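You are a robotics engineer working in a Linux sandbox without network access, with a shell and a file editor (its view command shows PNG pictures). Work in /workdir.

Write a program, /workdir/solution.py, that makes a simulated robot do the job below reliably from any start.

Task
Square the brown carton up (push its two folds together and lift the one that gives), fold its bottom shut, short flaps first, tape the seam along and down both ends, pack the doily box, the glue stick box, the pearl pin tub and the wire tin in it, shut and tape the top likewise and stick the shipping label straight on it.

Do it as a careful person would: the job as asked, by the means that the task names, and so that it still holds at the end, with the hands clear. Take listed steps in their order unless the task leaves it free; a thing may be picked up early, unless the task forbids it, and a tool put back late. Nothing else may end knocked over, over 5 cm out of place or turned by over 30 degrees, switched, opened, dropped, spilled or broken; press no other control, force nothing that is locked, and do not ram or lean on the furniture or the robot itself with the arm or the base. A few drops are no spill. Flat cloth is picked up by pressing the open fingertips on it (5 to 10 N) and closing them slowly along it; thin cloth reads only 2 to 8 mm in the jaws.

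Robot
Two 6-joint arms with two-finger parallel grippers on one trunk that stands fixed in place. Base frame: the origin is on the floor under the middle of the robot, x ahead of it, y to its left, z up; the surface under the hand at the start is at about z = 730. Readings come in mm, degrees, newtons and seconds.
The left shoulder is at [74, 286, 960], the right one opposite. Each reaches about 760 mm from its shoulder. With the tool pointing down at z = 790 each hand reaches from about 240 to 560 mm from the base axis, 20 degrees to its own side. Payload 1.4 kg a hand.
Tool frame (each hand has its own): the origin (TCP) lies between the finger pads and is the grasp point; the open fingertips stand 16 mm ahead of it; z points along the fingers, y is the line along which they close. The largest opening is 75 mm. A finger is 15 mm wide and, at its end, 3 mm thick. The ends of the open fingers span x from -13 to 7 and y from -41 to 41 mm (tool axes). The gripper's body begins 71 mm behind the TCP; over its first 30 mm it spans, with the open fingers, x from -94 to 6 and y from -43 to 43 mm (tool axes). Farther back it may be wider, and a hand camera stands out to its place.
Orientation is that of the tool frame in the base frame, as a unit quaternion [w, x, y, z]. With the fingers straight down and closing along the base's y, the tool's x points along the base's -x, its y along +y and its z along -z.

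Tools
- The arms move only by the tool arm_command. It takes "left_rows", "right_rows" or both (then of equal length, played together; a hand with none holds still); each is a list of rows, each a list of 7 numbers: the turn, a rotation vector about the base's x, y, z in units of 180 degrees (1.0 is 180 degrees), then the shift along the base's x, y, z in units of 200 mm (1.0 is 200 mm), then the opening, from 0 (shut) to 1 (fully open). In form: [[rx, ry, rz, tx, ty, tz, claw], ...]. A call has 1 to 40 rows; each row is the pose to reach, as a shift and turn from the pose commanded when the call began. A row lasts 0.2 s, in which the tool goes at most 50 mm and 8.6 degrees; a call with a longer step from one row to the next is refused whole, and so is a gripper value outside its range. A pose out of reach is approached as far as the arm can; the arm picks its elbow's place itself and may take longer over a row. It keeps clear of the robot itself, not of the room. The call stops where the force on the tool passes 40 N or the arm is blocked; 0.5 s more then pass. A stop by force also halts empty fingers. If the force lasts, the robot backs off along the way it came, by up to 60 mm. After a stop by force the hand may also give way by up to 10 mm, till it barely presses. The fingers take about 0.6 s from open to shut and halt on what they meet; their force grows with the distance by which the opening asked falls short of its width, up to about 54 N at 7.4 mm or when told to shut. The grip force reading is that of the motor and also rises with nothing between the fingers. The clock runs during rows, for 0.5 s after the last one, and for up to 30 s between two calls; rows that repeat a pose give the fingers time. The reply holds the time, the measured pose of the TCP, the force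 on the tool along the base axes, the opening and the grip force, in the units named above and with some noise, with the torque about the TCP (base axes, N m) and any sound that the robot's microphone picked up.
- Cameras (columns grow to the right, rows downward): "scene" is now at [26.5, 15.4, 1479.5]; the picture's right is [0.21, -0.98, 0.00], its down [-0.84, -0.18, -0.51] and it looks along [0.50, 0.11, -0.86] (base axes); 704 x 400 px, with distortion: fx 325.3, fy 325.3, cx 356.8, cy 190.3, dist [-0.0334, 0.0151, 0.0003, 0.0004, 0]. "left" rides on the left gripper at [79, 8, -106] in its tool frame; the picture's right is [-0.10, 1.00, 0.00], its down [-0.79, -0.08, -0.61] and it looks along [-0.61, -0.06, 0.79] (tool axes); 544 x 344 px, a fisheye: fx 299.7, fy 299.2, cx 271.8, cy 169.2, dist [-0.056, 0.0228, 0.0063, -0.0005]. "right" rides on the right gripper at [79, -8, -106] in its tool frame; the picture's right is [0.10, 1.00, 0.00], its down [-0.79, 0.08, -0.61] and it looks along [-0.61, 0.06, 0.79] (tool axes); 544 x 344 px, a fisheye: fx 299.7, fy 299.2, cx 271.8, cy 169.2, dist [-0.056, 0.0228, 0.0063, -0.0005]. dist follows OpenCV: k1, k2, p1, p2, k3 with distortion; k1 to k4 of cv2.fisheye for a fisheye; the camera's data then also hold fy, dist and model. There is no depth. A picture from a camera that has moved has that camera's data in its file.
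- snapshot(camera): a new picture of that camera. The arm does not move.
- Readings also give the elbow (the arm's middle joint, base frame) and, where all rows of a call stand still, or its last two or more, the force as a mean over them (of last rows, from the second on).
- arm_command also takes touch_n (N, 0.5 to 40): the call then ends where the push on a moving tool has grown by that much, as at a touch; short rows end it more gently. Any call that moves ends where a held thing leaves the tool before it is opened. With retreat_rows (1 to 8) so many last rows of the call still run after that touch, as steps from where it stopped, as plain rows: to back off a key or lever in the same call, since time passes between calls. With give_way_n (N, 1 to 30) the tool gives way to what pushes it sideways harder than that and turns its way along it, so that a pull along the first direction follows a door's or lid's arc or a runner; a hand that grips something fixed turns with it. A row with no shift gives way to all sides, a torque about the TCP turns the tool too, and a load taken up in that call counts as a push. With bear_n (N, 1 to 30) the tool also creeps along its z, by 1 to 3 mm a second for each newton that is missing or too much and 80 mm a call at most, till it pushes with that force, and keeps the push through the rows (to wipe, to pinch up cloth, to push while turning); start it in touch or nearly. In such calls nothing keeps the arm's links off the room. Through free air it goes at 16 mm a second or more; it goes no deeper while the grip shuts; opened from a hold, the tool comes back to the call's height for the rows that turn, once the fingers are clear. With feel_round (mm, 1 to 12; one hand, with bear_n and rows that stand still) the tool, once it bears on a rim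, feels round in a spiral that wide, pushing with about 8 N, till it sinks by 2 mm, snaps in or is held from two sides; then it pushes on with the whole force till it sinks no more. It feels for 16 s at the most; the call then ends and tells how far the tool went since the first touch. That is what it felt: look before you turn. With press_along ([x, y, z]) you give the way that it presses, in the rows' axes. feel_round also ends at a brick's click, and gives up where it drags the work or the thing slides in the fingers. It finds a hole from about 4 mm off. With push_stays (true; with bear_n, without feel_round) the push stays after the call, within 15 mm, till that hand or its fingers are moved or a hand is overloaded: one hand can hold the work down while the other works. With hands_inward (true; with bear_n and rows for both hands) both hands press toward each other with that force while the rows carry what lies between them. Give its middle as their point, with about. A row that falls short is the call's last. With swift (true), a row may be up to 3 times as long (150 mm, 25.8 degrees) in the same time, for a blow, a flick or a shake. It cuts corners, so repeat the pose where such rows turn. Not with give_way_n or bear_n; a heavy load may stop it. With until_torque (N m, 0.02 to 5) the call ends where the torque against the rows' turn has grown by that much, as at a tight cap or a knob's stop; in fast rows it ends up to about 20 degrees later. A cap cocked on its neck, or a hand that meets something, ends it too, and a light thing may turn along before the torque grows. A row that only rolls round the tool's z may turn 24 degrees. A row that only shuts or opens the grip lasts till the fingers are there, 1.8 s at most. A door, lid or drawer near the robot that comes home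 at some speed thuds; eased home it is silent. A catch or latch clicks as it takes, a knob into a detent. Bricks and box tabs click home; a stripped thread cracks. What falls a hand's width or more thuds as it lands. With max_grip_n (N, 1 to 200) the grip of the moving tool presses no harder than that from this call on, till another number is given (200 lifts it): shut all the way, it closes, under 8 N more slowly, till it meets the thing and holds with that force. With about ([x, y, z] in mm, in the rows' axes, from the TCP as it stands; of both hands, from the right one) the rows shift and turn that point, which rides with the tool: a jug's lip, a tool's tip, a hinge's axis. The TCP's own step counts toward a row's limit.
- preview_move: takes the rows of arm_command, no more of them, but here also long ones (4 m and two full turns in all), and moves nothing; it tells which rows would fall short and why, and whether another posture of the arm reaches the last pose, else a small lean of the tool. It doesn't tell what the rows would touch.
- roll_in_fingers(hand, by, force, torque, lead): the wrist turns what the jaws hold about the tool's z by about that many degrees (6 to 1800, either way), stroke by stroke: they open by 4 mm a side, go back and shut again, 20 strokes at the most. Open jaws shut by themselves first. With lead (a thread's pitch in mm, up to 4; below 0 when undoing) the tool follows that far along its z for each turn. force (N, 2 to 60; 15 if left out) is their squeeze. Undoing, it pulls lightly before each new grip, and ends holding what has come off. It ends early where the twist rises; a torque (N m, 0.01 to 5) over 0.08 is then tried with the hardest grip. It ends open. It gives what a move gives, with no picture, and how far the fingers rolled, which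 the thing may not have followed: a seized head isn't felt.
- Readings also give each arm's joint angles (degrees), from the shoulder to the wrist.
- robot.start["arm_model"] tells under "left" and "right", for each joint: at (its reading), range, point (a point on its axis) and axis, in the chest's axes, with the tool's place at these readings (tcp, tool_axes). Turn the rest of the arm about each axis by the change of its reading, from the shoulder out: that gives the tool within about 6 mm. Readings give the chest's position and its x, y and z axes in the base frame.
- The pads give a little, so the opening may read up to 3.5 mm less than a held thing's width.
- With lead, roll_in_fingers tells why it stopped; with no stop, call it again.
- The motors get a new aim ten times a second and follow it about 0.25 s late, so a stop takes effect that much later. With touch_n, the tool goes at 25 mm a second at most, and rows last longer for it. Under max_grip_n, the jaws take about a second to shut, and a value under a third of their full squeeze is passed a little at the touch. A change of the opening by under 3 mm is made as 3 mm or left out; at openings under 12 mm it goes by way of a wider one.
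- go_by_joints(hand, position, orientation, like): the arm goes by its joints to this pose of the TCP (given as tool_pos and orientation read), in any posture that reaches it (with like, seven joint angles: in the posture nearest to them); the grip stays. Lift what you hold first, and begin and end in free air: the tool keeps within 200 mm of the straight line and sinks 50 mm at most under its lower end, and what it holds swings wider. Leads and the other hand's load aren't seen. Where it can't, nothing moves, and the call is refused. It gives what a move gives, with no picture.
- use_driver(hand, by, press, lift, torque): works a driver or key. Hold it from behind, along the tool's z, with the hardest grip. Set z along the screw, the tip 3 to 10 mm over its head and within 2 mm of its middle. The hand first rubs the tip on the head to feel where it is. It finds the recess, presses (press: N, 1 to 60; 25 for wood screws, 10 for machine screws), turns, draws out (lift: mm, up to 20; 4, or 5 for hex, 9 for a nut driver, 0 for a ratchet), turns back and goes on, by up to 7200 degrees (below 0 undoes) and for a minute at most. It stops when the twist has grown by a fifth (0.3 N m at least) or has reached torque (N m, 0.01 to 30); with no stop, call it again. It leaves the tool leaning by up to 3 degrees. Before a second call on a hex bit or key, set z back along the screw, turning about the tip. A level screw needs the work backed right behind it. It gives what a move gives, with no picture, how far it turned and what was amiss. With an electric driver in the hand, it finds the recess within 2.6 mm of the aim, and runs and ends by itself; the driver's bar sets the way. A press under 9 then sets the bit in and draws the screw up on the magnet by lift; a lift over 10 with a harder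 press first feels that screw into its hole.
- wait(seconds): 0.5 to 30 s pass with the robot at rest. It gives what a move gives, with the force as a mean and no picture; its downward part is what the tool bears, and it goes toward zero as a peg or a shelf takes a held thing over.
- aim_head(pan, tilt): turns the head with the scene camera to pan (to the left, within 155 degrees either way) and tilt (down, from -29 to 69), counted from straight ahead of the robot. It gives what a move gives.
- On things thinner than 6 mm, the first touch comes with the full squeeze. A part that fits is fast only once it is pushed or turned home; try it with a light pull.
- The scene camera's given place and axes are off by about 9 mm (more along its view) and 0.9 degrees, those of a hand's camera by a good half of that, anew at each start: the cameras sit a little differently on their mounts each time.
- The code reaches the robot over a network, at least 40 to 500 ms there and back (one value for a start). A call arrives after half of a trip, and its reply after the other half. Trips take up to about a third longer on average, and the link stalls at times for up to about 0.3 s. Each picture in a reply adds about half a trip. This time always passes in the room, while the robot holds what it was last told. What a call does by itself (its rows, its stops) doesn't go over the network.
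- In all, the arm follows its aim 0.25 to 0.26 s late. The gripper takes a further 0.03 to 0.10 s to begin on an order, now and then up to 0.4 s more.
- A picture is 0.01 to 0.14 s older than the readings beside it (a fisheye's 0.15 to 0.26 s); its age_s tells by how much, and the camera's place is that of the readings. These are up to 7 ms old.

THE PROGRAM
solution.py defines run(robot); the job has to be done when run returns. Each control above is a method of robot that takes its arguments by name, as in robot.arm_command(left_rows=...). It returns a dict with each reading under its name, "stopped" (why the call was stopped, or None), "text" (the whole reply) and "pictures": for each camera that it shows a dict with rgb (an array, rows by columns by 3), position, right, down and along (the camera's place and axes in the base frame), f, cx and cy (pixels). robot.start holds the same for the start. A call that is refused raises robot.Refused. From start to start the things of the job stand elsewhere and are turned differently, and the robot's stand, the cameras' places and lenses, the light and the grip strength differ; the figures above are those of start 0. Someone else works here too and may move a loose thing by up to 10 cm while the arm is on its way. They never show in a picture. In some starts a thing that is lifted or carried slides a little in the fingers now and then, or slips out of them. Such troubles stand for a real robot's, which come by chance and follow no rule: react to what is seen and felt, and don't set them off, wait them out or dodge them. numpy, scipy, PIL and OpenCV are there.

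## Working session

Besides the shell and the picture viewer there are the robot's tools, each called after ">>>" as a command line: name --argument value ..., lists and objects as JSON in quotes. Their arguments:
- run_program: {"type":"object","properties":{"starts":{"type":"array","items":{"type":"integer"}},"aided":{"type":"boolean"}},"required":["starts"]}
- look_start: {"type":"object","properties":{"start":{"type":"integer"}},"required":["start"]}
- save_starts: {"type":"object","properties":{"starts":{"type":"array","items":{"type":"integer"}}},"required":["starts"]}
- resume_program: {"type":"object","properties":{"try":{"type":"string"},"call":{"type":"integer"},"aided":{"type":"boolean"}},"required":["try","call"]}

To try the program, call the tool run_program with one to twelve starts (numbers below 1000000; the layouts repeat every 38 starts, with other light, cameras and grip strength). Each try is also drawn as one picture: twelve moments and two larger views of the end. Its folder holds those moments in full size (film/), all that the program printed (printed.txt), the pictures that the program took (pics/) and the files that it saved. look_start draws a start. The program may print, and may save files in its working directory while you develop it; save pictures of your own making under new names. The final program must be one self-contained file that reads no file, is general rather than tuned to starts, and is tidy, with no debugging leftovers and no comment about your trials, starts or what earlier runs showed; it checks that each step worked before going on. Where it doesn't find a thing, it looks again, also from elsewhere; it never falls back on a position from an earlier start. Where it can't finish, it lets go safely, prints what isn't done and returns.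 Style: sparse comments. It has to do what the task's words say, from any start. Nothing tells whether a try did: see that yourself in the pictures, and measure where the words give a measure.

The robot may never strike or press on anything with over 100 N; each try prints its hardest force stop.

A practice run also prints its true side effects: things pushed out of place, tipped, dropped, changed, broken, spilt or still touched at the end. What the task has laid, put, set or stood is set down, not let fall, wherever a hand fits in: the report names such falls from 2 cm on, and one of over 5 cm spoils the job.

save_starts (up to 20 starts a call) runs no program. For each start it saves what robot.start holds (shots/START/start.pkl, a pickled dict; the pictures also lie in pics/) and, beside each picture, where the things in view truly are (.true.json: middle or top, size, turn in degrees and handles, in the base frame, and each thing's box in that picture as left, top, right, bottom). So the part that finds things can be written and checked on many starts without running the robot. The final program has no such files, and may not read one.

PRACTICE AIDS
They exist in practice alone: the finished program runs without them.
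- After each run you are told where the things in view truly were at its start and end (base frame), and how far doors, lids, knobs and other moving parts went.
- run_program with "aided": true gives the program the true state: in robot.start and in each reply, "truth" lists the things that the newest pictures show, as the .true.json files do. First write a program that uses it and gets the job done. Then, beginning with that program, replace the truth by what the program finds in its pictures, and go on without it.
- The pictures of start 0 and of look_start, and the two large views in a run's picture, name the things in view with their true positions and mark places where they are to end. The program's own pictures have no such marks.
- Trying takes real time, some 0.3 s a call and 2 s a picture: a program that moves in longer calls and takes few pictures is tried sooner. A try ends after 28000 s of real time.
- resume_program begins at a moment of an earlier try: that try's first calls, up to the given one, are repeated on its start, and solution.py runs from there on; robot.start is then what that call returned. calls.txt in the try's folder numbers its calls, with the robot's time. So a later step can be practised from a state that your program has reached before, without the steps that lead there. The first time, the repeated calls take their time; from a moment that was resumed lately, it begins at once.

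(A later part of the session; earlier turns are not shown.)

View /workdir/tmp/a.png

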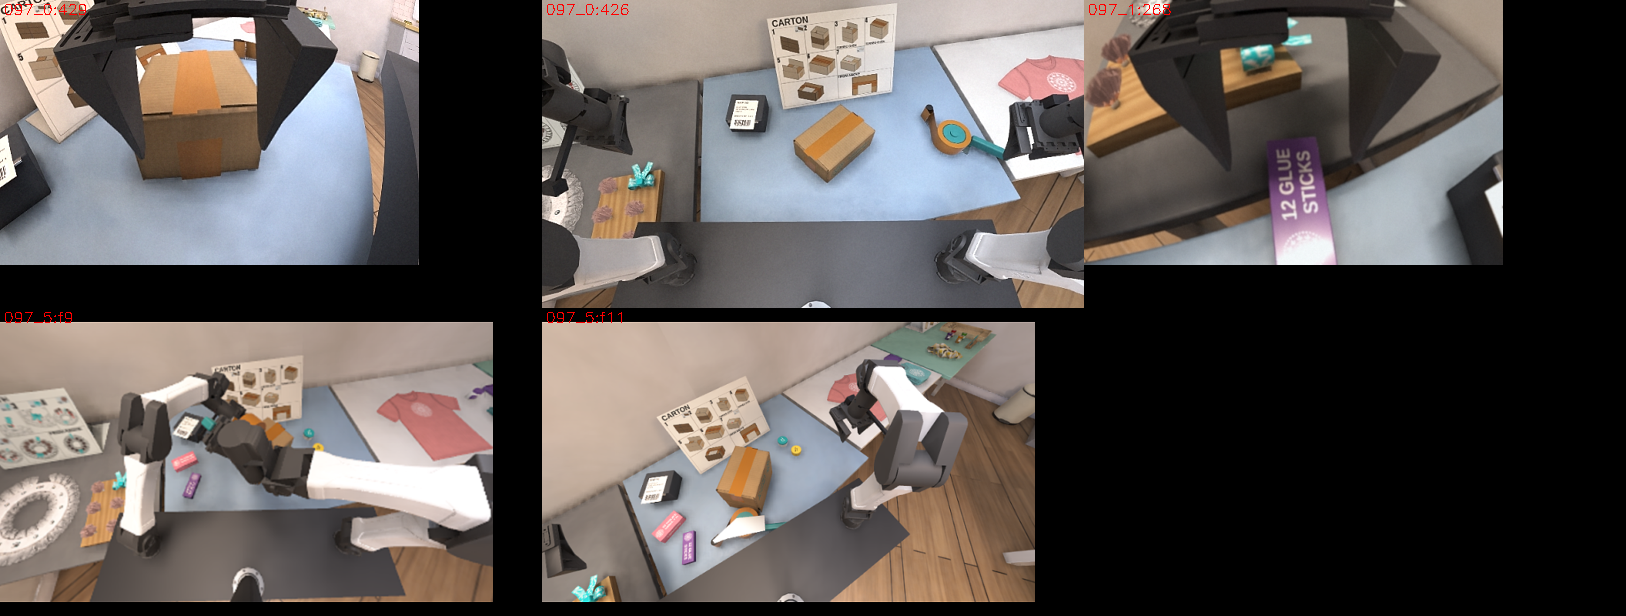

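```bash
cd /workdir/dev; wc -l *.py; cat core.py room.py
```

```text
   419 core.py
   224 dbg.py
   195 eyes.py
    16 hm.py
   294 job.py
   258 main.py
     9 mask.py
    23 montage.py
    24 overlay.py
   242 pack.py
    74 room.py
    13 see.py
   210 shapes.py
    15 t_kin.py
     6 t_views.py
   153 tape.py
    31 truecam.py
   138 vision.py
  2344 total
import math
import re
from contextlib import suppress
from functools import partial
from itertools import product
import numpy as np
import cv2
from scipy.spatial.transform import Rotation as Rot

TABLE = 730.0
X, Y, Z = np.eye(3)
HANDS = ('left', 'right')
STIFFNESS = np.array([270.0, 310, 270, 15.5, 12.2, 9.3])  # N m per radian
FLEX = np.array([0, 0.12, 0.05, 0.5, 0.75, 1.0])  # degrees per N m that the motors don't read
LEAST_BEND = 12.0  # of the elbow
WORKPLACE = np.array([380.0, -50, TABLE])


TRACE = []  # dev


def trace(*a):  # dev
    TRACE and TRACE[0](*a)  # dev


class Upset(Exception):
    """A step went otherwise than planned and may be tried again."""


class Short(Upset):
    """An arm didn't reach a pose."""


class Stuck(Exception):
    """The job can't go on."""


def vec(*a):
    return np.array(a, float)


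def unit(v):
    return np.asarray(v, float) / np.linalg.norm(v)


def cross(a, b):
    return vec(a[1] * b[2] - a[2] * b[1], a[2] * b[0] - a[0] * b[2], a[0] * b[1] - a[1] * b[0])


def turn(axis, deg):
    return spin(unit(axis) * deg)


def rotvec(R):
    return Rot.from_matrix(R).as_rotvec()


def angle(R):
    return math.degrees(np.linalg.norm(rotvec(R)))


def spin(degrees):
    return cv2.Rodrigues(np.radians(degrees))[0]


def heading(deg):
    return vec(math.cos(math.radians(deg)), math.sin(math.radians(deg)), 0)


def bearing(v):
    return math.degrees(math.atan2(v[1], v[0]))


def wrap(deg, period=360.0):
    return (deg + period / 2) % period - period / 2


def frame(z, y):
    """Tool axes with the fingers along z, closing as nearly as possible along y."""
    z = unit(z)
    y = unit(y - z * np.dot(y, z))
    return np.column_stack([cross(y, z), y, z])


def down(yaw=0.0, pitch=0.0, roll=0.0):
    """Fingers down, swung forward by pitch and to the left by roll, the whole turned by yaw."""
    return turn(Z, yaw) @ turn(Y, -pitch) @ turn(X, roll) @ np.diag([-1.0, 1.0, -1.0])


class Kinematics:
    """Closed-form joint angles of one arm, with the lengths taken from the robot's arm model."""

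    def __init__(self, model, chest):
        pt = np.array(model['point']) + chest
        ax = np.array(model['axis'])
        tool = np.array(model['tool_axes'])
        self.sign = np.sign(ax[0][2])
        self.base = vec(pt[0][0], pt[0][1], pt[1][2])
        self.lead = np.linalg.norm((pt[1] - self.base)[:2])
        self.upper = np.linalg.norm(pt[3] - pt[1])
        self.fore = np.linalg.norm(pt[4] - pt[3])
        wrist = pt[6] + ax[6] * np.dot(pt[5] - pt[6], ax[6])
        self.link = np.linalg.norm(wrist - pt[4])
        self.wrist = tool @ (wrist - np.array(model['tcp']) - chest)
        used = [0, 1, 3, 4, 5, 6]
        self.range = np.array(model['range'])[used]
        self.zero = np.zeros(6)
        self.zero = np.array(model['at'])[used] - self.solve(np.array(model['tcp']) + chest, tool.T)[0]
        self.stretched = self.zero[2] + LEAST_BEND
        self.range[2, 0] = self.stretched - 5
        self.error = np.zeros(12)  # joint offsets, then shift and turn of the arm's base
        self.load = 0.0, np.zeros(3)  # weight in the hand, and its place in the tool's frame

    def solve(self, p, R):
        """Joint angles and the places of shoulder, elbow, wrist pitch and wrist yaw; None if out of reach."""
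        w = p + R @ self.wrist
        e = unit((w - self.base) * [1, 1, 0])
        n = cross(Z, e)
        z = R[:, 2]
        d = unit(z - n * np.dot(z, n))
        j4 = w - self.link * d
        s = self.base + self.lead * e
        r, h = np.dot(j4 - s, e), j4[2] - s[2]
        span = math.hypot(r, h)
        if not abs(self.upper - self.fore) + 1 < span < self.upper + self.fore:
            return None, None
        up = math.atan2(h, r) + math.acos((self.upper ** 2 + span ** 2 - self.fore ** 2) / (2 * self.upper * span))
        elbow = s + self.upper * (math.cos(up) * e + math.sin(up) * Z)
        fore = math.atan2(j4[2] - elbow[2], np.dot(j4 - elbow, e))
        dip = math.atan2(d[2], np.dot(d, e))
        a5 = cross(d, n)
        q = np.degrees([self.sign * math.atan2(e[1], e[0]), -up, up - fore, fore - dip,
                        -self.sign * math.asin(np.dot(z, n)),
                        -self.sign * math.atan2(np.dot(a5, R[:, 1]), np.dot(a5, R[:, 0]))])
        return wrap(q + self.zero), np.array([s, elbow, j4, w])

    def forward(self, q):
        """Tool pose at these joint angles, with each joint's axis and a point on it."""
        q = q - self.zero
        e = heading(self.sign * q[0])
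        n = cross(Z, e)
        s = self.base + self.lead * e
        elbow = s + self.upper * turn(n, q[1]) @ e
        j4 = elbow + self.fore * turn(n, q[1] + q[2]) @ e
        d = turn(n, q[1] + q[2] + q[3]) @ e
        w = j4 + self.link * d
        a5 = cross(d, n)
        z = turn(a5, -self.sign * q[4]) @ d
        x = turn(z, self.sign * q[5]) @ a5
        R = np.column_stack([x, cross(z, x), z])
        axes = np.array([self.sign * Z, n, n, n, -self.sign * a5, self.sign * z])
        return w - R @ self.wrist, R, axes, np.array([self.base, s, elbow, j4, w, w])

    def levers(self, q, at):
        """Motion of a point on the tool for each joint's turn (mm per radian)."""
        _, _, axes, points = self.forward(q)
        return np.cross(axes, at - points)

    def torque(self, q, weight, at):
        p, R = self.forward(q)[:2]
        return self.levers(q, p + R @ at) @ Z * -weight / 1000

    def droop(self, q):
        return FLEX * (self.torque(q, 8.0, vec(-25, 0, -95)) + self.torque(q, *self.load))

    def true(self, p, R, error=None):
        """Where the tool is when the motors read this pose."""
        error = self.error if error is None else error
        q = self.solve(p, R)[0]
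        if q is not None:
            p, R = self.forward(q + self.droop(q) + error[:6])[:2]
        T = spin(error[9:])
        return WORKPLACE + T @ (p - WORKPLACE) + error[6:9], T @ R

    def read(self, p, R):
        """What the motors have to be told for the tool to come to this pose."""
        T = spin(self.error[9:]).T
        p, R = WORKPLACE + T @ (p - WORKPLACE - self.error[6:9]), T @ R
        q = self.solve(p, R)[0]
        if q is None:
            return p, R
        q = q - self.error[:6]
        return self.forward(q - self.droop(q) - np.degrees(self.torque(q, *self.load) / STIFFNESS))[:2]

    def within(self, p, R):
        """The place, drawn back if it lies a little beyond the stretched arm."""
        out = unit((p - self.base) * [1, 1, 0])
        for back in range(20):
            q = self.solve(*self.read(p - out * back, R))[0]
            if q is not None and q[2] > self.stretched:
                return p - out * back
        return p

    def pressing(self, p, R, force, at=None):
        """The pose to command so that the soft joints push with this force while the tool is at (p, R)."""
        q = self.solve(p, R)[0]
        if q is None:
            return p, R
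        torque = self.levers(q, p if at is None else at) @ force / 1000
        return self.forward(q + np.degrees(torque / STIFFNESS) + FLEX * torque)[:2]

    def margin(self, p, R):
        """Degrees left to the nearest joint stop (negative: not reachable)."""
        q = self.solve(*self.read(p, R))[0]
        if q is None:
            return -99.0
        return float(np.minimum(q - self.range[:, 0], self.range[:, 1] - q).min())


class Camera:
    """A picture with its lens and its pose (columns of R: right, down, along)."""

    def __init__(self, pic, name=None):
        self.name = name
        self.rgb = np.asarray(pic['rgb'])
        self.p = np.array(pic['position'], float)
        self.R = Rot.from_matrix(np.column_stack([pic['right'], pic['down'], pic['along']])).as_matrix()
        self.given = self.p, self.R
        self.K = np.array([[pic['f'], 0, pic['cx']], [0, pic.get('fy', pic['f']), pic['cy']], [0, 0, 1.0]])
        self.dist = np.array(pic.get('dist', np.zeros(5)), float)
        self.fisheye = pic.get('model') == 'fisheye'

    def project(self, pts):
        pts = np.asarray(pts, float)
        c = (pts.reshape(-1, 3) - self.p) @ self.R
        k = self.dist
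        if self.fisheye:
            r = np.hypot(c[:, 0], c[:, 1]) + 1e-9
            t = np.minimum(np.arctan2(r, c[:, 2]), 1.5)
            xy = c[:, :2] * (t * np.polyval([k[3], k[2], k[1], k[0], 1], t * t) / r)[:, None]
        else:
            x, y = (c[:, :2] / np.maximum(c[:, 2:], 1.0)).T
            s = x * x + y * y
            g = 1 + k[0] * s + k[1] * s * s + k[4] * s ** 3
            xy = np.column_stack([x * g + 2 * k[2] * x * y + k[3] * (s + 2 * x * x),
                                  y * g + k[2] * (s + 2 * y * y) + 2 * k[3] * x * y])
        return (xy * self.K.diagonal()[:2] + self.K[:2, 2]).reshape(pts.shape[:-1] + (2,))

    def rays(self, px):
        px = np.asarray(px, float)
        if self.fisheye:
            xy = (px.reshape(-1, 2) - self.K[:2, 2]) / self.K.diagonal()[:2]
            r = np.linalg.norm(xy, axis=1) + 1e-9
            t = r.copy()
            for _ in range(12):
                t = r / np.polyval([*self.dist[3::-1], 1], t * t)
            d = np.column_stack([xy * (np.sin(t) / r)[:, None], np.cos(t)])
        else:
            xy = cv2.undistortPoints(px.reshape(-1, 1, 2), self.K, self.dist).reshape(-1, 2)
            d = np.column_stack([xy, np.ones(len(xy))])
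            d /= np.linalg.norm(d, axis=1)[:, None]
        return (d @ self.R.T).reshape(px.shape[:-1] + (3,))

    def on_plane(self, px, z):
        d = self.rays(px)
        return self.p + d * ((z - self.p[2]) / d[..., 2])[..., None]


def blend(a, b, t):
    return a[0] + (b[0] - a[0]) * t, Rot.from_rotvec(rotvec(b[1] @ a[1].T) * t).as_matrix() @ a[1]


def nearest(path, pose):
    """The pose on a path that is closest to the given one."""
    poses = [blend(a, b, t) for a, b in zip(path, path[1:]) for t in np.linspace(0, 1, 21)]
    return min(poses, key=lambda q: np.sum((q[0] - pose[0]) ** 2) + angle(q[1] @ pose[1].T) ** 2)


class Rig:
    """Both arms, driven by absolute poses (p, R) with the opening in mm."""

    def __init__(self, robot):
        self.robot = robot
        self.state = robot.start
        self.heard = ''
        chest = np.array(robot.start['chest position'])
        self.kin = {h: Kinematics(robot.start['arm_model'][h], chest) for h in HANDS}
        self.order = {h: self.reading(h) for h in HANDS}
        self.aim = {h: self.pose(h) for h in HANDS}
        self.jaws = {h: 75.0 if self.opening(h) > 70 else self.opening(h) for h in HANDS}
        self.lens_error = {name: np.zeros(6) for name in ('scene', *HANDS)}
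        self.mount = {}
        for h in HANDS:
            cam, (p, R) = Camera(robot.start['pictures'][h], h), self.reading(h)
            self.mount[h] = R.T @ (cam.p - p), R.T @ cam.R

    def reading(self, h):
        w, x, y, z = self.state[h + '_orientation']
        return np.array(self.state[h + '_tool_pos']), Rot.from_quat([x, y, z, w]).as_matrix()

    def pose(self, h):
        return self.kin[h].true(*self.reading(h))

    def opening(self, h):
        return self.state[h + '_opening']

    def force(self, h):
        return np.array(self.state.get(h + '_mean force', self.state[h + '_ft_force']))

    def snap(self, name):
        if name in HANDS:
            self.wait(0.5)
        cam = Camera(self.robot.snapshot(camera=name)['pictures'][name], name)
        cam.p, cam.R = self.viewpoint(cam, self.lens_error[name])
        return cam

    def viewpoint(self, cam, lens_error, arm_error=None):
        """Where a picture was truly taken from."""
        p, R = cam.given
        if cam.name in HANDS:
            at, turned = self.mount[cam.name]
            p, R = self.kin[cam.name].true(p - R @ turned.T @ at, R @ turned.T, arm_error)
            p, R = p + R @ at, R @ turned
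        return p + R @ lens_error[:3], R @ spin(lens_error[3:])

    def wait(self, seconds):
        self.state = self.robot.wait(seconds=seconds)

    def play(self, tracks, carrying=False, **options):
        """tracks: hand -> one (p, R, opening) a row. Returns whether it ended at a touch that was asked for."""
        count = len(next(iter(tracks.values())))
        first = stops = 0
        while first < count:
            rows, orders = {}, {}
            for h, track in tracks.items():
                p0, R0 = last = self.order[h]
                orders[h] = []
                for p, R, jaws in track[first:first + 40]:
                    goal = self.kin[h].read(self.kin[h].within(p, R), R)
                    if self.kin[h].solve(*goal)[0] is None:
                        raise Short('out of reach')
                    size = max(np.linalg.norm(goal[0] - last[0]) / 49.5, angle(goal[1] @ last[1].T) / 8.5)
                    last = blend(last, goal, 1 / size) if size > 1 else goal
                    orders[h].append((*last, jaws))
                rows[h + '_rows'] = [[*map(float, rotvec(R @ R0.T) / math.pi), *map(float, (p - p0) / 200),
                                      float(np.clip(jaws / 75, 0, 1))] for p, R, jaws in orders[h]]
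            self.state = self.robot.arm_command(**rows, **options)
            self.heard += str(self.state.get('heard', ''))
            why = self.state['stopped']
            row = re.search(r'row (\d+)', why or '')
            played = min(int(row[1]), 40) if row else 40
            for h, track in tracks.items():
                done = [(*self.aim[h], self.jaws[h])] + track[first:first + played]
                told = [self.order[h]] + orders[h][:played]
                self.aim[h], self.jaws[h], self.order[h] = done[-1][:2], done[-1][2], told[-1][:2]
                if any(key.startswith(h + ' hand out of reach') for key in self.state):
                    self.aim[h], self.order[h] = self.pose(h), self.reading(h)
                    why = why or 'out of reach'
                elif why and 'now the measured one' in why and (h + ' hand' in why or len(tracks) == 1):
                    self.aim[h], self.order[h] = self.pose(h), self.reading(h)
                elif why:
                    self.aim[h], self.order[h] = nearest(done[-4:], self.pose(h)), nearest(told[-4:], self.reading(h))
            if not why:
                first += 40
            elif 'as much as was asked' in why:
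                return True
            elif 'held thing left' in why and not carrying and stops < 6:
                rest = {h: track[min(first + played, count) - 1:] for h, track in tracks.items()}
                lead = self.rows_to({h: track[:1] for h, track in rest.items()}, 20.0, 6.0)
                tracks = {h: lead[h] + rest[h][1:] for h in rest}
                first, count, stops = 0, len(next(iter(tracks.values()))), stops + 1
            else:
                raise (Short if why == 'out of reach' else Upset)(why)
        return False

    def rows_to(self, paths, step, spin):
        tracks = {h: [] for h in paths}
        last = {h: (*self.aim[h], self.jaws[h]) for h in paths}
        for points in zip(*paths.values()):
            goal = {h: (np.array(w[0], float), w[1], w[2] if len(w) > 2 else last[h][2]) for h, w in zip(paths, points)}
            n = max(max(np.linalg.norm(goal[h][0] - last[h][0]) / step, angle(goal[h][1] @ last[h][1].T) / spin)
                    for h in paths)
            n = max(1, math.ceil(n - 1e-6))
            for h in paths:
                tracks[h] += [(*blend(last[h], goal[h], k / n), last[h][2] + (goal[h][2] - last[h][2]) * k / n)
                              for k in range(1, n + 1)]
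            last = goal
        return tracks

    def follow(self, paths, step=30.0, spin=7.0, **options):
        """paths: hand -> waypoints (p, R[, opening]); the hands pass their waypoints together."""
        return self.play(self.rows_to(paths, step, spin), **options)

    def move(self, h, p=None, R=None, jaws=None, **options):
        goal = (self.aim[h][0] if p is None else p, self.aim[h][1] if R is None else R,
                self.jaws[h] if jaws is None else jaws)
        return self.follow({h: [goal]}, **options)

    def eased(self, h, p, R, margin=14):
        """The pose, with the fingers swung away from the shoulder as far as the joints need it."""
        kin = self.kin[h]
        out = unit((p - kin.base) * [1, 1, 0])
        for back in range(0, 200, 15):
            at = p - out * back
            best = max((turn(cross(out, Z), deg) @ R for deg in range(0, 46, 5)), key=lambda R: min(kin.margin(at, R), margin))
            if kin.margin(at, best) > 2:
                return at, best
        return p, R

    def rise(self, h, height, aside=(0, 0, 0), **options):
        """Straight up at first, then eased."""
        p, R = self.aim[h]
        return self.follow({h: [(p + Z * min(height, 30), R), self.eased(h, p + Z * height + aside, R)]}, **options)

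    def shift(self, h, by, **options):
        return self.move(h, self.aim[h][0] + by, **options)

    def lag(self, h):
        """What to add to a goal so that the joints' friction leaves the tool on it."""
        return np.clip(self.aim[h][0] - self.pose(h)[0], -10, 10) * 0.7

    def settle(self, h, p, **options):
        """Makes up for what the joints' friction has left of the way to p."""
        miss = np.clip(p - self.pose(h)[0], -9, 9)
        if np.abs(miss).max() > 2:
            self.shift(h, miss * 0.9, **options)

    def grip(self, h, jaws, force=200):
        return self.play({h: [(*self.aim[h], jaws)] * 2}, max_grip_n=force)
from core import *

LENGTH, WIDTH, HEIGHT, FLAP, BOARD = 200.0, 140.0, 91.0, 70.5, 3.5
SHORT_HEIGHT, FLOOR = 84.0, 7.0
TALL, LOW = 161.5, 92.75  # the upper long hinges, with the lower flaps open and shut
DOILIES, GLUE, TUB, TIN = 'doily box', 'glue stick box', 'pearl pin tub', 'wire tin'
GUN, LABEL, POSTER = 'tape gun', 'shipping label', 'poster'
FLAT, TUBE, CARTON = 'flat carton', 'lying carton', 'carton'
SIZE = {DOILIES: (105, 54, 32), GLUE: (108, 40, 22), TUB: (52, 52, 35), TIN: (51, 51, 26)}
ROUND = (TUB, TIN)

# Upright prisms in each thing's own frame: middle x and y, turn, length, width, corner radius, height.
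SHAPE = {name: [(0, 0, 0, l, w, w / 2 * (name in ROUND), h)] for name, (l, w, h) in SIZE.items()}
SHAPE[GUN] = [(-89, -17, 0, 128, 24, 0, 48), (36.5, 10, 0, 105, 105, 52, 58), (110, -33, -30, 96, 40, 10, 56)]
SHAPE[LABEL] = [(0, 26, 0, 120, 118, 0, 75), (0, 0, 0, 76, 114, 0, 76)]
SHAPE[FLAT] = [(70, 0, 0, 347, 232, 0, 10)]
SHAPE[TUBE] = [(10, 0, 0, 230, 232, 0, 147)]
SHAPE[CARTON] = [(0, 0, 0, 207, 147, 0, 165)]
SHAPE[POSTER] = [(25 + 40 * k, 0, 0, 50, 420, 0, 70 + 70 * k) for k in range(4)]


def axes(yaw):
    return heading(yaw), heading(yaw + 90)


def tilted(a, b, deg):
    return a * math.cos(math.radians(deg)) + b * math.sin(math.radians(deg))


def prisms(name, c, yaw):
    out = np.array(SHAPE[name], float)
    out[:, :2] = c[:2] + out[:, :2] @ turn(Z, yaw)[:2, :2].T
    out[:, 2] += yaw
    return out


def gaps(points, blocks):
    """Distance of each point from the nearest prism."""
    x, y = (points[..., None, :2] - blocks[:, :2]).T
    cos, sin = (f(np.radians(blocks[:, 2])) for f in (np.cos, np.sin))
    a = np.abs(x.T * cos + y.T * sin) - blocks[:, 3] / 2 + blocks[:, 5]
    b = np.abs(y.T * cos - x.T * sin) - blocks[:, 4] / 2 + blocks[:, 5]
    aside = np.hypot(np.maximum(a, 0), np.maximum(b, 0)) + np.minimum(np.maximum(a, b), 0) - blocks[:, 5]
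    return np.maximum(aside, points[..., 2:] - TABLE - blocks[:, 6]).min(-1)


def footprint(blocks, spacing=20):
    """Points on the table that cover the prisms."""
    out = []
    for x, y, yaw, length, width, radius, _ in blocks:
        a, b = np.meshgrid(*(np.linspace(-s / 2, s / 2, int(s / spacing) + 2) for s in (length, width)))
        u, v = axes(yaw)
        pts = vec(x, y, TABLE) + a.reshape(-1, 1) * u + b.reshape(-1, 1) * v
        out.append(pts[gaps(pts, np.array([[x, y, yaw, length, width, radius, 1]])) < 4])
    return np.vstack(out)


def hand_balls(jaws):
    """The hand as spheres (x, y, z, radius) in the tool's frame; the fingertips come first."""
    finger = ((5.5, 14.5, 1.5), (-6.5, 14.5, 1.5), (3, 0, 4), (-20, 0, 4), (0, -22, 7), (-38, -22, 7),
              (-4, -48, 11), (-45, -48, 11), (-84, -52, 11))
    balls = [(x, s * (jaws / 2 + r), z, r) for x, z, r in finger for s in (-1, 1)]
    balls += [(x, y, -71, 11) for x in (-84, -44, -4) for y in (-33, 0, 33)]
    balls += [(79, 0, -119, 17), (40, 0, -117, 8)] + [(-44, 0, z, 34) for z in (-120, -165, -210)]
    return np.array(balls, float)


def clearance(p, R, jaws, blocks):
    """Room between the hand and the prisms, the robot's own stand and (but for the fingertips) the table."""
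    balls = hand_balls(jaws)
    at = p + balls[:, :3] @ R.T
    room = np.minimum(gaps(at, blocks), np.maximum(at[:, 0] - 160, at[:, 2] - 862))
    room[8:] = np.minimum(room[8:], at[8:, 2] - TABLE)
    return float((room - balls[:, 3]).min())
```

```bash
cd /workdir/dev; cat vision.py shapes.py
```

```text
from room import *


def carton(centre, R, skew=90.0, upper=(0, 0, 0, 0), lower=(0, 0, 0, 0)):
    """The panels as (middle, half sides). R: length, width, tube axis; flaps: left, right, near, far."""
    u, v, w = R.T
    side = tilted(u, v, skew)
    out = tilted(u, v, skew - 90)
    walls = ((-u * LENGTH / 2, -out, side, WIDTH, SHORT_HEIGHT), (u * LENGTH / 2, out, side, WIDTH, SHORT_HEIGHT),
             (-side * WIDTH / 2, -v, u, LENGTH, HEIGHT), (side * WIDTH / 2, v, u, LENGTH, HEIGHT))
    panels = []
    for k, (at, normal, along, length, height) in enumerate(walls):
        middle = centre + at + normal * BOARD / 2
        panels.append([middle, along * (length / 2 + 0.7), w * (height / 2 + 2.5), normal * BOARD / 2])
        for end, angles in ((w, upper), (-w, lower)):
            d = tilted(end, -normal, angles[k])
            panels.append([middle + end * height / 2 + d * (FLAP + 2.5) / 2, along * (length / 2 - 2.8),
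                           d * (FLAP - 2.5) / 2, tilted(normal, end, angles[k]) * BOARD / 2])
    return np.array(panels)


def lying(c, yaw, skew):
    """The tube on its front wall, whose middle is at c."""
    u, v = axes(yaw)
    return carton(c + Z * BOARD + tilted(u, Z, skew) * WIDTH / 2, np.column_stack([u, Z, -v]), skew)


def upright(c, yaw, skew, level, flaps):
    """The carton with its upper hinges at this level."""
    lower = [0 if level == TALL else 90] * 4
    return carton(c + Z * (level - HEIGHT / 2), turn(Z, yaw), skew, flaps, lower)


def tipped(c, yaw, skew):
    """The carton on a long wall, with its shut end away from the robot."""
    u, v = axes(yaw)
    return carton(c + Z * (WIDTH / 2 + BOARD), np.column_stack([u, Z, -v]), skew, lower=[90] * 4)


def corners(panels):
    signs = np.array([(1, a, b, c) for a in (-1, 1) for b in (-1, 1) for c in (-1, 1)])
    return (signs @ panels).reshape(-1, 3)


def chroma(rgb):
    level = np.log(np.asarray(rgb, np.float32) + 6)
    return np.stack([level[..., 0] - level[..., 1], level[..., 2] - level[..., 1]], -1)


def hits(solids, origin, rays):
    """Distance along each ray to each box (inf for a miss)."""
    inverse = np.linalg.inv(solids[:, 1:])
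    o = np.einsum('kj,kji->ki', origin - solids[:, 0], inverse)
    d = np.einsum('nj,kji->nki', rays, inverse) + 1e-12
    a, b = (-1 - o) / d, (1 - o) / d
    enter, leave = np.minimum(a, b).max(2), np.maximum(a, b).min(2)
    return np.where((enter < leave) & (enter > 0), enter, np.inf)


def outline(cam, solids, spacing):
    """Points on the outline of the boxes: their box, place on it, pixel and outward normal."""
    index, local, along = [], [], []
    for k, solid in enumerate(solids):
        for axis in range(3):
            count = int(2 * np.linalg.norm(solid[1 + axis]) / spacing)
            for a, b in ((-1, -1), (-1, 1), (1, -1), (1, 1)):
                for t in (np.arange(count) + 0.5) / max(count, 1) * 2 - 1:
                    index.append(k)
                    local.append([1, *np.roll([t, a, b], axis)])
                    along.append(unit(solid[1 + axis]))
    index, local = np.array(index), np.array(local)
    pts = np.einsum('ni,nij->nj', local, solids[index])
    px = cam.project(pts)
    tangent = cam.project(pts + np.array(along)) - px
    normal = tangent[:, ::-1] * [1, -1] / (np.linalg.norm(tangent, axis=1)[:, None] + 1e-9)
    size = vec(*cam.rgb.shape[1::-1])
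    seen = ((pts - cam.p) @ cam.R[:, 2] > 30) & (px > 4).all(1) & (px < size - 5).all(1)
    index, local, px, normal = index[seen], local[seen], px[seen], normal[seen]
    if not len(px):
        return index, local, px, normal
    free = {s: np.all([np.isinf(hits(solids, cam.p, cam.rays(px + normal * s * d))).all(1) for d in (0.05, 3)], 0) for s in (1, -1)}
    keep = free[1] ^ free[-1]
    return index[keep], local[keep], px[keep], (normal * np.where(free[1], 1, -1)[:, None])[keep]


def find_edges(cam, px, normal, reach):
    """How far along each normal the thing's colour gives way to the table's, and whether it does."""
    d = np.arange(-reach - 4, reach + 4.01, 0.5)
    at = (px[:, None] + normal[:, None] * d[:, None]).astype(np.float32)
    f = cv2.remap(cam.warmth, at[..., 0], at[..., 1], cv2.INTER_LINEAR, borderValue=0.5)
    total = np.cumsum(np.clip(f, -0.1, 1.1), 1)
    n = f.shape[1] - 16
    inside, outside = (total[:, 5:5 + n] - total[:, 0:n]) / 5, (total[:, 15:15 + n] - total[:, 10:10 + n]) / 5
    score = np.where((inside > 0.68) & (outside < 0.28), inside - outside + 1 - 0.3 * np.abs(d[8:-8]) / reach, 0)
    best = score.argmax(1)
    rows = np.arange(len(px))
    window = f[rows[:, None], best[:, None] + np.arange(1, 16)]
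    hi, lo = inside[rows, best][:, None], outside[rows, best][:, None]
    share = np.clip((window - lo) / np.maximum(hi - lo, 0.1), 0, 1)
    return d[best + 8] + (share.sum(1) - 7.5) * 0.5, score[rows, best] > 0


def fit(cams, model, x, prior, reaches=(24, 12, 6, 3, 3), spacing=8.0):
    """model(x) gives the boxes and each camera's pose; prior(x) further residuals. Returns x and the share of good edges."""
    x = np.array(x, float)

    def place(x):
        solids, poses = model(x)
        for cam, (p, R) in zip(cams, poses):
            cam.p, cam.R = p, R
        return solids

    for reach in reaches:
        solids, marks, count = place(x), [], 0
        for cam in cams:
            index, local, px, normal = outline(cam, solids, spacing)
            count += len(px)
            if len(px):
                d, ok = find_edges(cam, px, normal, reach)
                marks.append((cam, index[ok], local[ok], (px + normal * d[:, None])[ok], normal[ok]))

        def residual(x):
            solids = place(x)
            return np.concatenate([((cam.project(np.einsum('ni,nij->nj', local, solids[index])) - px) * normal).sum(1)
                                   for cam, index, local, px, normal in marks] + [prior(x)])

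        r = residual(x)
        n = len(r) - len(prior(x))
        J = np.column_stack([(residual(x + 0.01 * e) - r) / 0.01 for e in np.eye(len(x))])
        step = np.zeros(len(x))
        for scale in np.geomspace(reach, max(0.6, reach / 6), 6):
            w = np.ones(len(r))
            w[:n] = 0.25 / (1 + ((r + J @ step)[:n] / scale) ** 2) ** 2
            step = -np.linalg.solve(J.T @ (J * w[:, None]) + 1e-9 * np.eye(len(x)), J.T @ (r * w))
        x += step
    r = residual(x)[:n]
    fit.last = marks, r, np.linalg.inv(J.T @ (J * w[:, None]) + 1e-9 * np.eye(len(x)))
    return x, np.sum(np.abs(r) < 1.5) / max(count, 1)
from vision import *
from scipy.ndimage import binary_fill_holes, map_coordinates

CELL = 4.0
PALE = 0.3  # paper and walls are less brown than this
GRID = np.stack(np.meshgrid(np.arange(60, 960, CELL), np.arange(-720, 640, CELL), [TABLE], indexing='ij'), -1)[:, :, 0]


def block(x, y, length, width, low, high):
    edge = np.linspace(-0.5, 0.5, 5)
    ring = [(a, b) for a in edge for b in edge if max(abs(a), abs(b)) == 0.5]
    return np.array([(x + a * length, y + b * width, z) for a, b in ring for z in (low, high)])


def drum(x, y, radius, low, high):
    return np.array([vec(x, y, z) + heading(a) * radius for a in range(0, 360, 15) for z in (low, high)])


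# The convex coloured parts of each thing, in its own frame.
PARTS = {DOILIES: [('pink', block(0, 0, 105, 54, 0, 32))], GLUE: [('purple', block(0, 0, 108, 40, 0, 22))],
         TUB: [('teal', drum(0, 0, 26, 27, 35))], TIN: [('yellow', drum(0, 0, 25.5, 0, 26))],
         GUN: [('teal', drum(36.5, 10, 36.5, 55, 55)), ('teal', block(-90, -17, 127, 20, 11, 47))],
         LABEL: [('white', block(0, 0, 76, 114, 75, 75))] * 2 + [('black', block(0, 26, 110, 108, 75, 75))],
         FLAT: [('card', block(70, 0, 347, 232, 0, 7))]}


def placed(name, x):
    T, at = turn(Z, x[2]).T, vec(x[0], x[1], TABLE)
    return [(colour, at + pts @ T) for colour, pts in PARTS[name]]


def climb(score, x, steps, finest):
    x, scale = np.array(x, float), 1.0
    best = score(x)
    while scale > finest:
        moved = False
        for step in np.diag(steps)[np.flatnonzero(steps)] * scale:
            for sign in (1, -1):
                while (value := score(x + sign * step)) > best + 1e-3:
                    x, best, moved = x + sign * step, value, True
        scale /= 1 if moved else 2
    return x


def table_tint(cams):
    """The colour of the bare table in one camera's pictures."""
    tints = []
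    for cam in cams:
        px = np.stack(np.meshgrid(*(np.arange(0, n, 3) for n in cam.rgb.shape[1::-1])), -1)
        tint = chroma(cv2.blur(cam.rgb, (3, 3)))[::3, ::3]
        good = (cam.rays(px)[..., 2] < -0.2) & (np.abs(cam.on_plane(px, TABLE)[..., :2] - (450, -50)) < (220, 400)).all(2)
        tints.append(tint[good & (cam.rgb[::3, ::3].mean(2) > 85) & (np.abs(tint).max(2) < 0.3)])
    tint = np.vstack(tints)
    warmth = tint[:, 0] - tint[:, 1]
    return np.median(tint[warmth < np.percentile(warmth, 10) + 0.08], 0)


def cells(points):
    """The map's row and column of each point."""
    index = np.rint((points[..., :2] - GRID[0, 0, :2]) / CELL).astype(int)
    return tuple(np.moveaxis(np.clip(index, 0, np.array(GRID.shape[:2]) - 1), -1, 0))


def room_in(mask):
    """For each cell of a map, how far it lies inside the mask."""
    return cv2.distanceTransform(np.pad(mask, 1).astype(np.uint8), cv2.DIST_L2, 5)[1:-1, 1:-1] * CELL


class View:
    """The colours in a picture, counted from the table's, for laying outlines over them."""

    def __init__(self, cam, reference, backdrop=False):
        self.cam, self.backdrop = cam, backdrop
        self.tint = (chroma(cam.rgb) - reference).astype(np.float32)
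        self.light = cam.rgb.mean(2, dtype=np.float32)
        soft = cv2.blur(self.tint, (3, 3))
        self.table = (soft[..., 0] - soft[..., 1] < 0.12) & (np.linalg.norm(soft, axis=2) < 0.2) & (self.light > 70)
        self.level = float(np.median(self.light[self.table])) if self.table.sum() > 500 else 180.0
        self.table &= (self.light > self.level / 2) & (self.light < 249)
        self.dark = (self.light < self.level * 0.55) & (np.linalg.norm(soft, axis=2) < 0.36)
        self.shares, self.sums = {}, {}
        cam.warmth = (self.tint[..., 0] - self.tint[..., 1]) / 0.78

    def share(self, colour):
        """How much of each pixel has this colour; print on it counts with it."""
        if colour not in self.shares:
            if colour in ('white', 'black'):
                share = np.clip((self.light / self.level - 0.6) / 0.5, 0, 1) * (np.linalg.norm(self.tint, axis=2) < 0.4)
                share = 1 - share if colour == 'black' else share
            else:
                value, floor = self.measure(colour)
                pale = PALE if colour == 'card' else 0.0
                peak, low = (f(cv2.blur(value, (2, 2)), np.ones((5, 5))) for f in (cv2.dilate, cv2.erode))
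                low = np.minimum(low, pale)
                share = np.clip((value - low) / (np.maximum(peak, floor) - low) * 1.5 - 0.25, 0, 1) * (peak > pale * 1.2)
            if colour != 'black':
                solid = (share > 0.5).astype(np.uint8)
                solid = solid if colour == 'white' else cv2.morphologyEx(solid, cv2.MORPH_CLOSE, np.ones((3, 3)))
                solid = solid if colour == 'white' else binary_fill_holes(solid).astype(np.uint8)
                share = np.maximum(share, cv2.erode(solid, np.ones((3, 3))))
            self.shares[colour] = share.astype(np.float32)
        return self.shares[colour]

    def measure(self, colour):
        """A value that is high on this colour, and the least that a clear patch of it has."""
        red, blue = self.tint[..., 0], self.tint[..., 1]
        lit = np.clip(self.light / 25 - 1, 0, 1)
        if colour == 'teal':
            glossy = np.minimum(-red - blue, 0.3) * (red < -0.03) * (self.light > 0.6 * self.level)
            return np.maximum(-red * lit, glossy), 0.3
        if colour == 'paper':
            return np.clip(0.62 - red + blue, 0, 0.3) * ~self.dark * (self.light > 0.8 * self.level), 0.3
        magenta = np.maximum(0.8 * red + 0.6 * blue, 0) * lit
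        warm = np.maximum(0.5 * red - 0.87 * blue, 0) * lit
        weight = (magenta if colour in ('pink', 'purple') else warm) ** 4
        core = cv2.blur(self.tint * weight[..., None], (5, 5)) / (cv2.blur(weight, (5, 5)) + 1e-9)[..., None]
        if colour in ('pink', 'purple'):
            hue = np.degrees(np.arctan2(core[..., 1] + 0.1, core[..., 0] - 0.08))
            low, high = (-8, 33) if colour == 'pink' else (33, 80)
            return magenta * (low < hue) * (hue < high), 0.2
        hue, strength = np.degrees(np.arctan2(core[..., 1], core[..., 0])), np.linalg.norm(core, axis=2)
        yellow = (-95 < hue) & (hue < -68) & (strength > 0.5)
        if colour == 'yellow':
            return warm * yellow, 0.6
        brown = warm * (-85 < hue) * (hue < -38) * ~yellow * ~self.dark
        return (np.maximum(brown - 0.55, 0), 0.22) if colour == 'tape' else (np.minimum(brown, 0.5), 0.46)

    def inside(self, colour, pts):
        """Within the outline of a convex body: pixels of that colour, pixels that are surely not, and all."""
        if colour not in self.sums:
            share = self.share(colour)
            bare = cv2.dilate(self.table.astype(np.uint8), np.ones((5, 5))) > 0
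            against = (1 - share) * np.where(bare | (colour in ('white', 'black')), 1, np.where(self.dark, 0.05, 0.3))
            telling = np.logical_not(self.backdrop) if colour == 'card' else 1
            self.sums[colour] = [np.cumsum(np.pad(a * telling, 1), 1) for a in (share, against)]
        hull = cv2.convexHull(self.cam.project(pts).astype(np.float32))[:, 0].astype(float)
        hull = np.vstack([hull, hull[:1]])
        along = np.r_[0, np.cumsum(np.linalg.norm(np.diff(hull, axis=0), axis=1))]
        at = np.union1d(along, np.linspace(0, along[-1], int(min(along[-1] / 1.5, 600)) + 2))
        x, y = (np.interp(at, along, hull[:, k]) for k in (0, 1))
        dy, x, y = np.diff(y), (x[1:] + x[:-1]) / 2, (y[1:] + y[:-1]) / 2
        return vec(*(map_coordinates(a, [y + 1, x + 0.5], order=1, mode='nearest') @ dy for a in self.sums[colour]), x @ dy)

    def cover(self, parts):
        return sum(self.inside(colour, pts) for colour, pts in parts)

    def match(self, model, starts, steps, cost=lambda x: 0.0):
        """The x that puts the parts model(x) best on their colours."""
        def score(x):
            right, wrong, _ = self.cover(model(x))
            return right - wrong - cost(x)

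        rough = [climb(score, x, steps, 0.4) for x in starts]
        return climb(score, max(rough, key=score), np.array(steps) / 4, 0.1)

    def blobs(self, colour, height, least=25):
        """The patches of a colour: their place at this height and their pixel count."""
        count, _, stats, middles = cv2.connectedComponentsWithStats((self.share(colour) > 0.5).astype(np.uint8))
        return [(self.cam.on_plane(middles[k], TABLE + height), stats[k, 4]) for k in range(1, count)
                if stats[k, 4] >= least and self.cam.rays(middles[k])[2] < -0.1]

    def plan(self, picture, height=0.0):
        """The picture as a map of the plane at this height."""
        px = self.cam.project(GRID + Z * height).astype(np.float32)
        ahead = (GRID + Z * height - self.cam.p) @ self.cam.R[:, 2] > 30
        return cv2.remap(picture.astype(np.float32), px[..., 0], px[..., 1], cv2.INTER_LINEAR) * ahead

    def label_starts(self, allowed):
        """Where a white patch of the label's size has black on three sides."""
        white = self.plan(self.share('white'), 75)
        near = GRID[:45, :45] - GRID[22, 22] + Z * TABLE
        best = []
        for yaw in range(-180, 0, 10):
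            feeder, label = (gaps(near, part[None]) for part in prisms(LABEL, 0 * Z, yaw))
            paper, rim = label < -2, (label > 4) & (feeder < -4)
            fit = cv2.filter2D(white, -1, paper / paper.sum() - rim / rim.sum()) * allowed(GRID)
            best.append((fit.max(), *GRID.reshape(-1, 3)[fit.argmax(), :2], yaw))
        return [max(best)[1:]]

    def worth(self, name, x):
        """From 0 to 1: how well the picture shows the thing at this place."""
        parts = placed(name, x)
        right, wrong, area = self.cover(parts[:1] if name == LABEL else parts)
        if name == LABEL:
            black, _, top = self.inside(*parts[2])
            return right / area * min(1, black / top / 0.36)
        return (right + (area - right - wrong) / 4) / area

    def refine(self, name, starts):
        return self.match(lambda x: placed(name, x), starts, (6, 6, 0 if name in ROUND else 6))

    def locate(self, name, allowed):
        """The likeliest place (x, y, yaw) of a thing on the table, after its worth."""
        if name == LABEL:
            x = self.refine(name, self.label_starts(allowed))
            return self.worth(name, x), x
        colour, pts = PARTS[name][0]
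        middle = pts.mean(0)
        turns = (0,) if name in ROUND else range(0, 360, 40) if name == GUN else range(-160, 0, 45)
        found = [(0.0, np.zeros(3))]
        for at, count in self.blobs(colour, middle[2]):
            starts = [vec(*(at - turn(Z, yaw) @ middle)[:2], yaw) for yaw in turns]
            if allowed(at) and 0.25 < count / self.inside(*placed(name, starts[0])[0])[2] < 1.9:
                x = self.refine(name, starts)
                explained = min(1, self.inside(*placed(name, x)[0])[0] / count * 1.15)
                found.append((self.worth(name, x) * explained ** 2, x))
        worth, x = max(found, key=lambda f: f[0])
        if name == FLAT and wrap(x[2]) > 0:
            x = x + vec(*(heading(x[2]) * WIDTH)[:2], 180)
        return worth, vec(*x[:2], wrap(x[2]))
```

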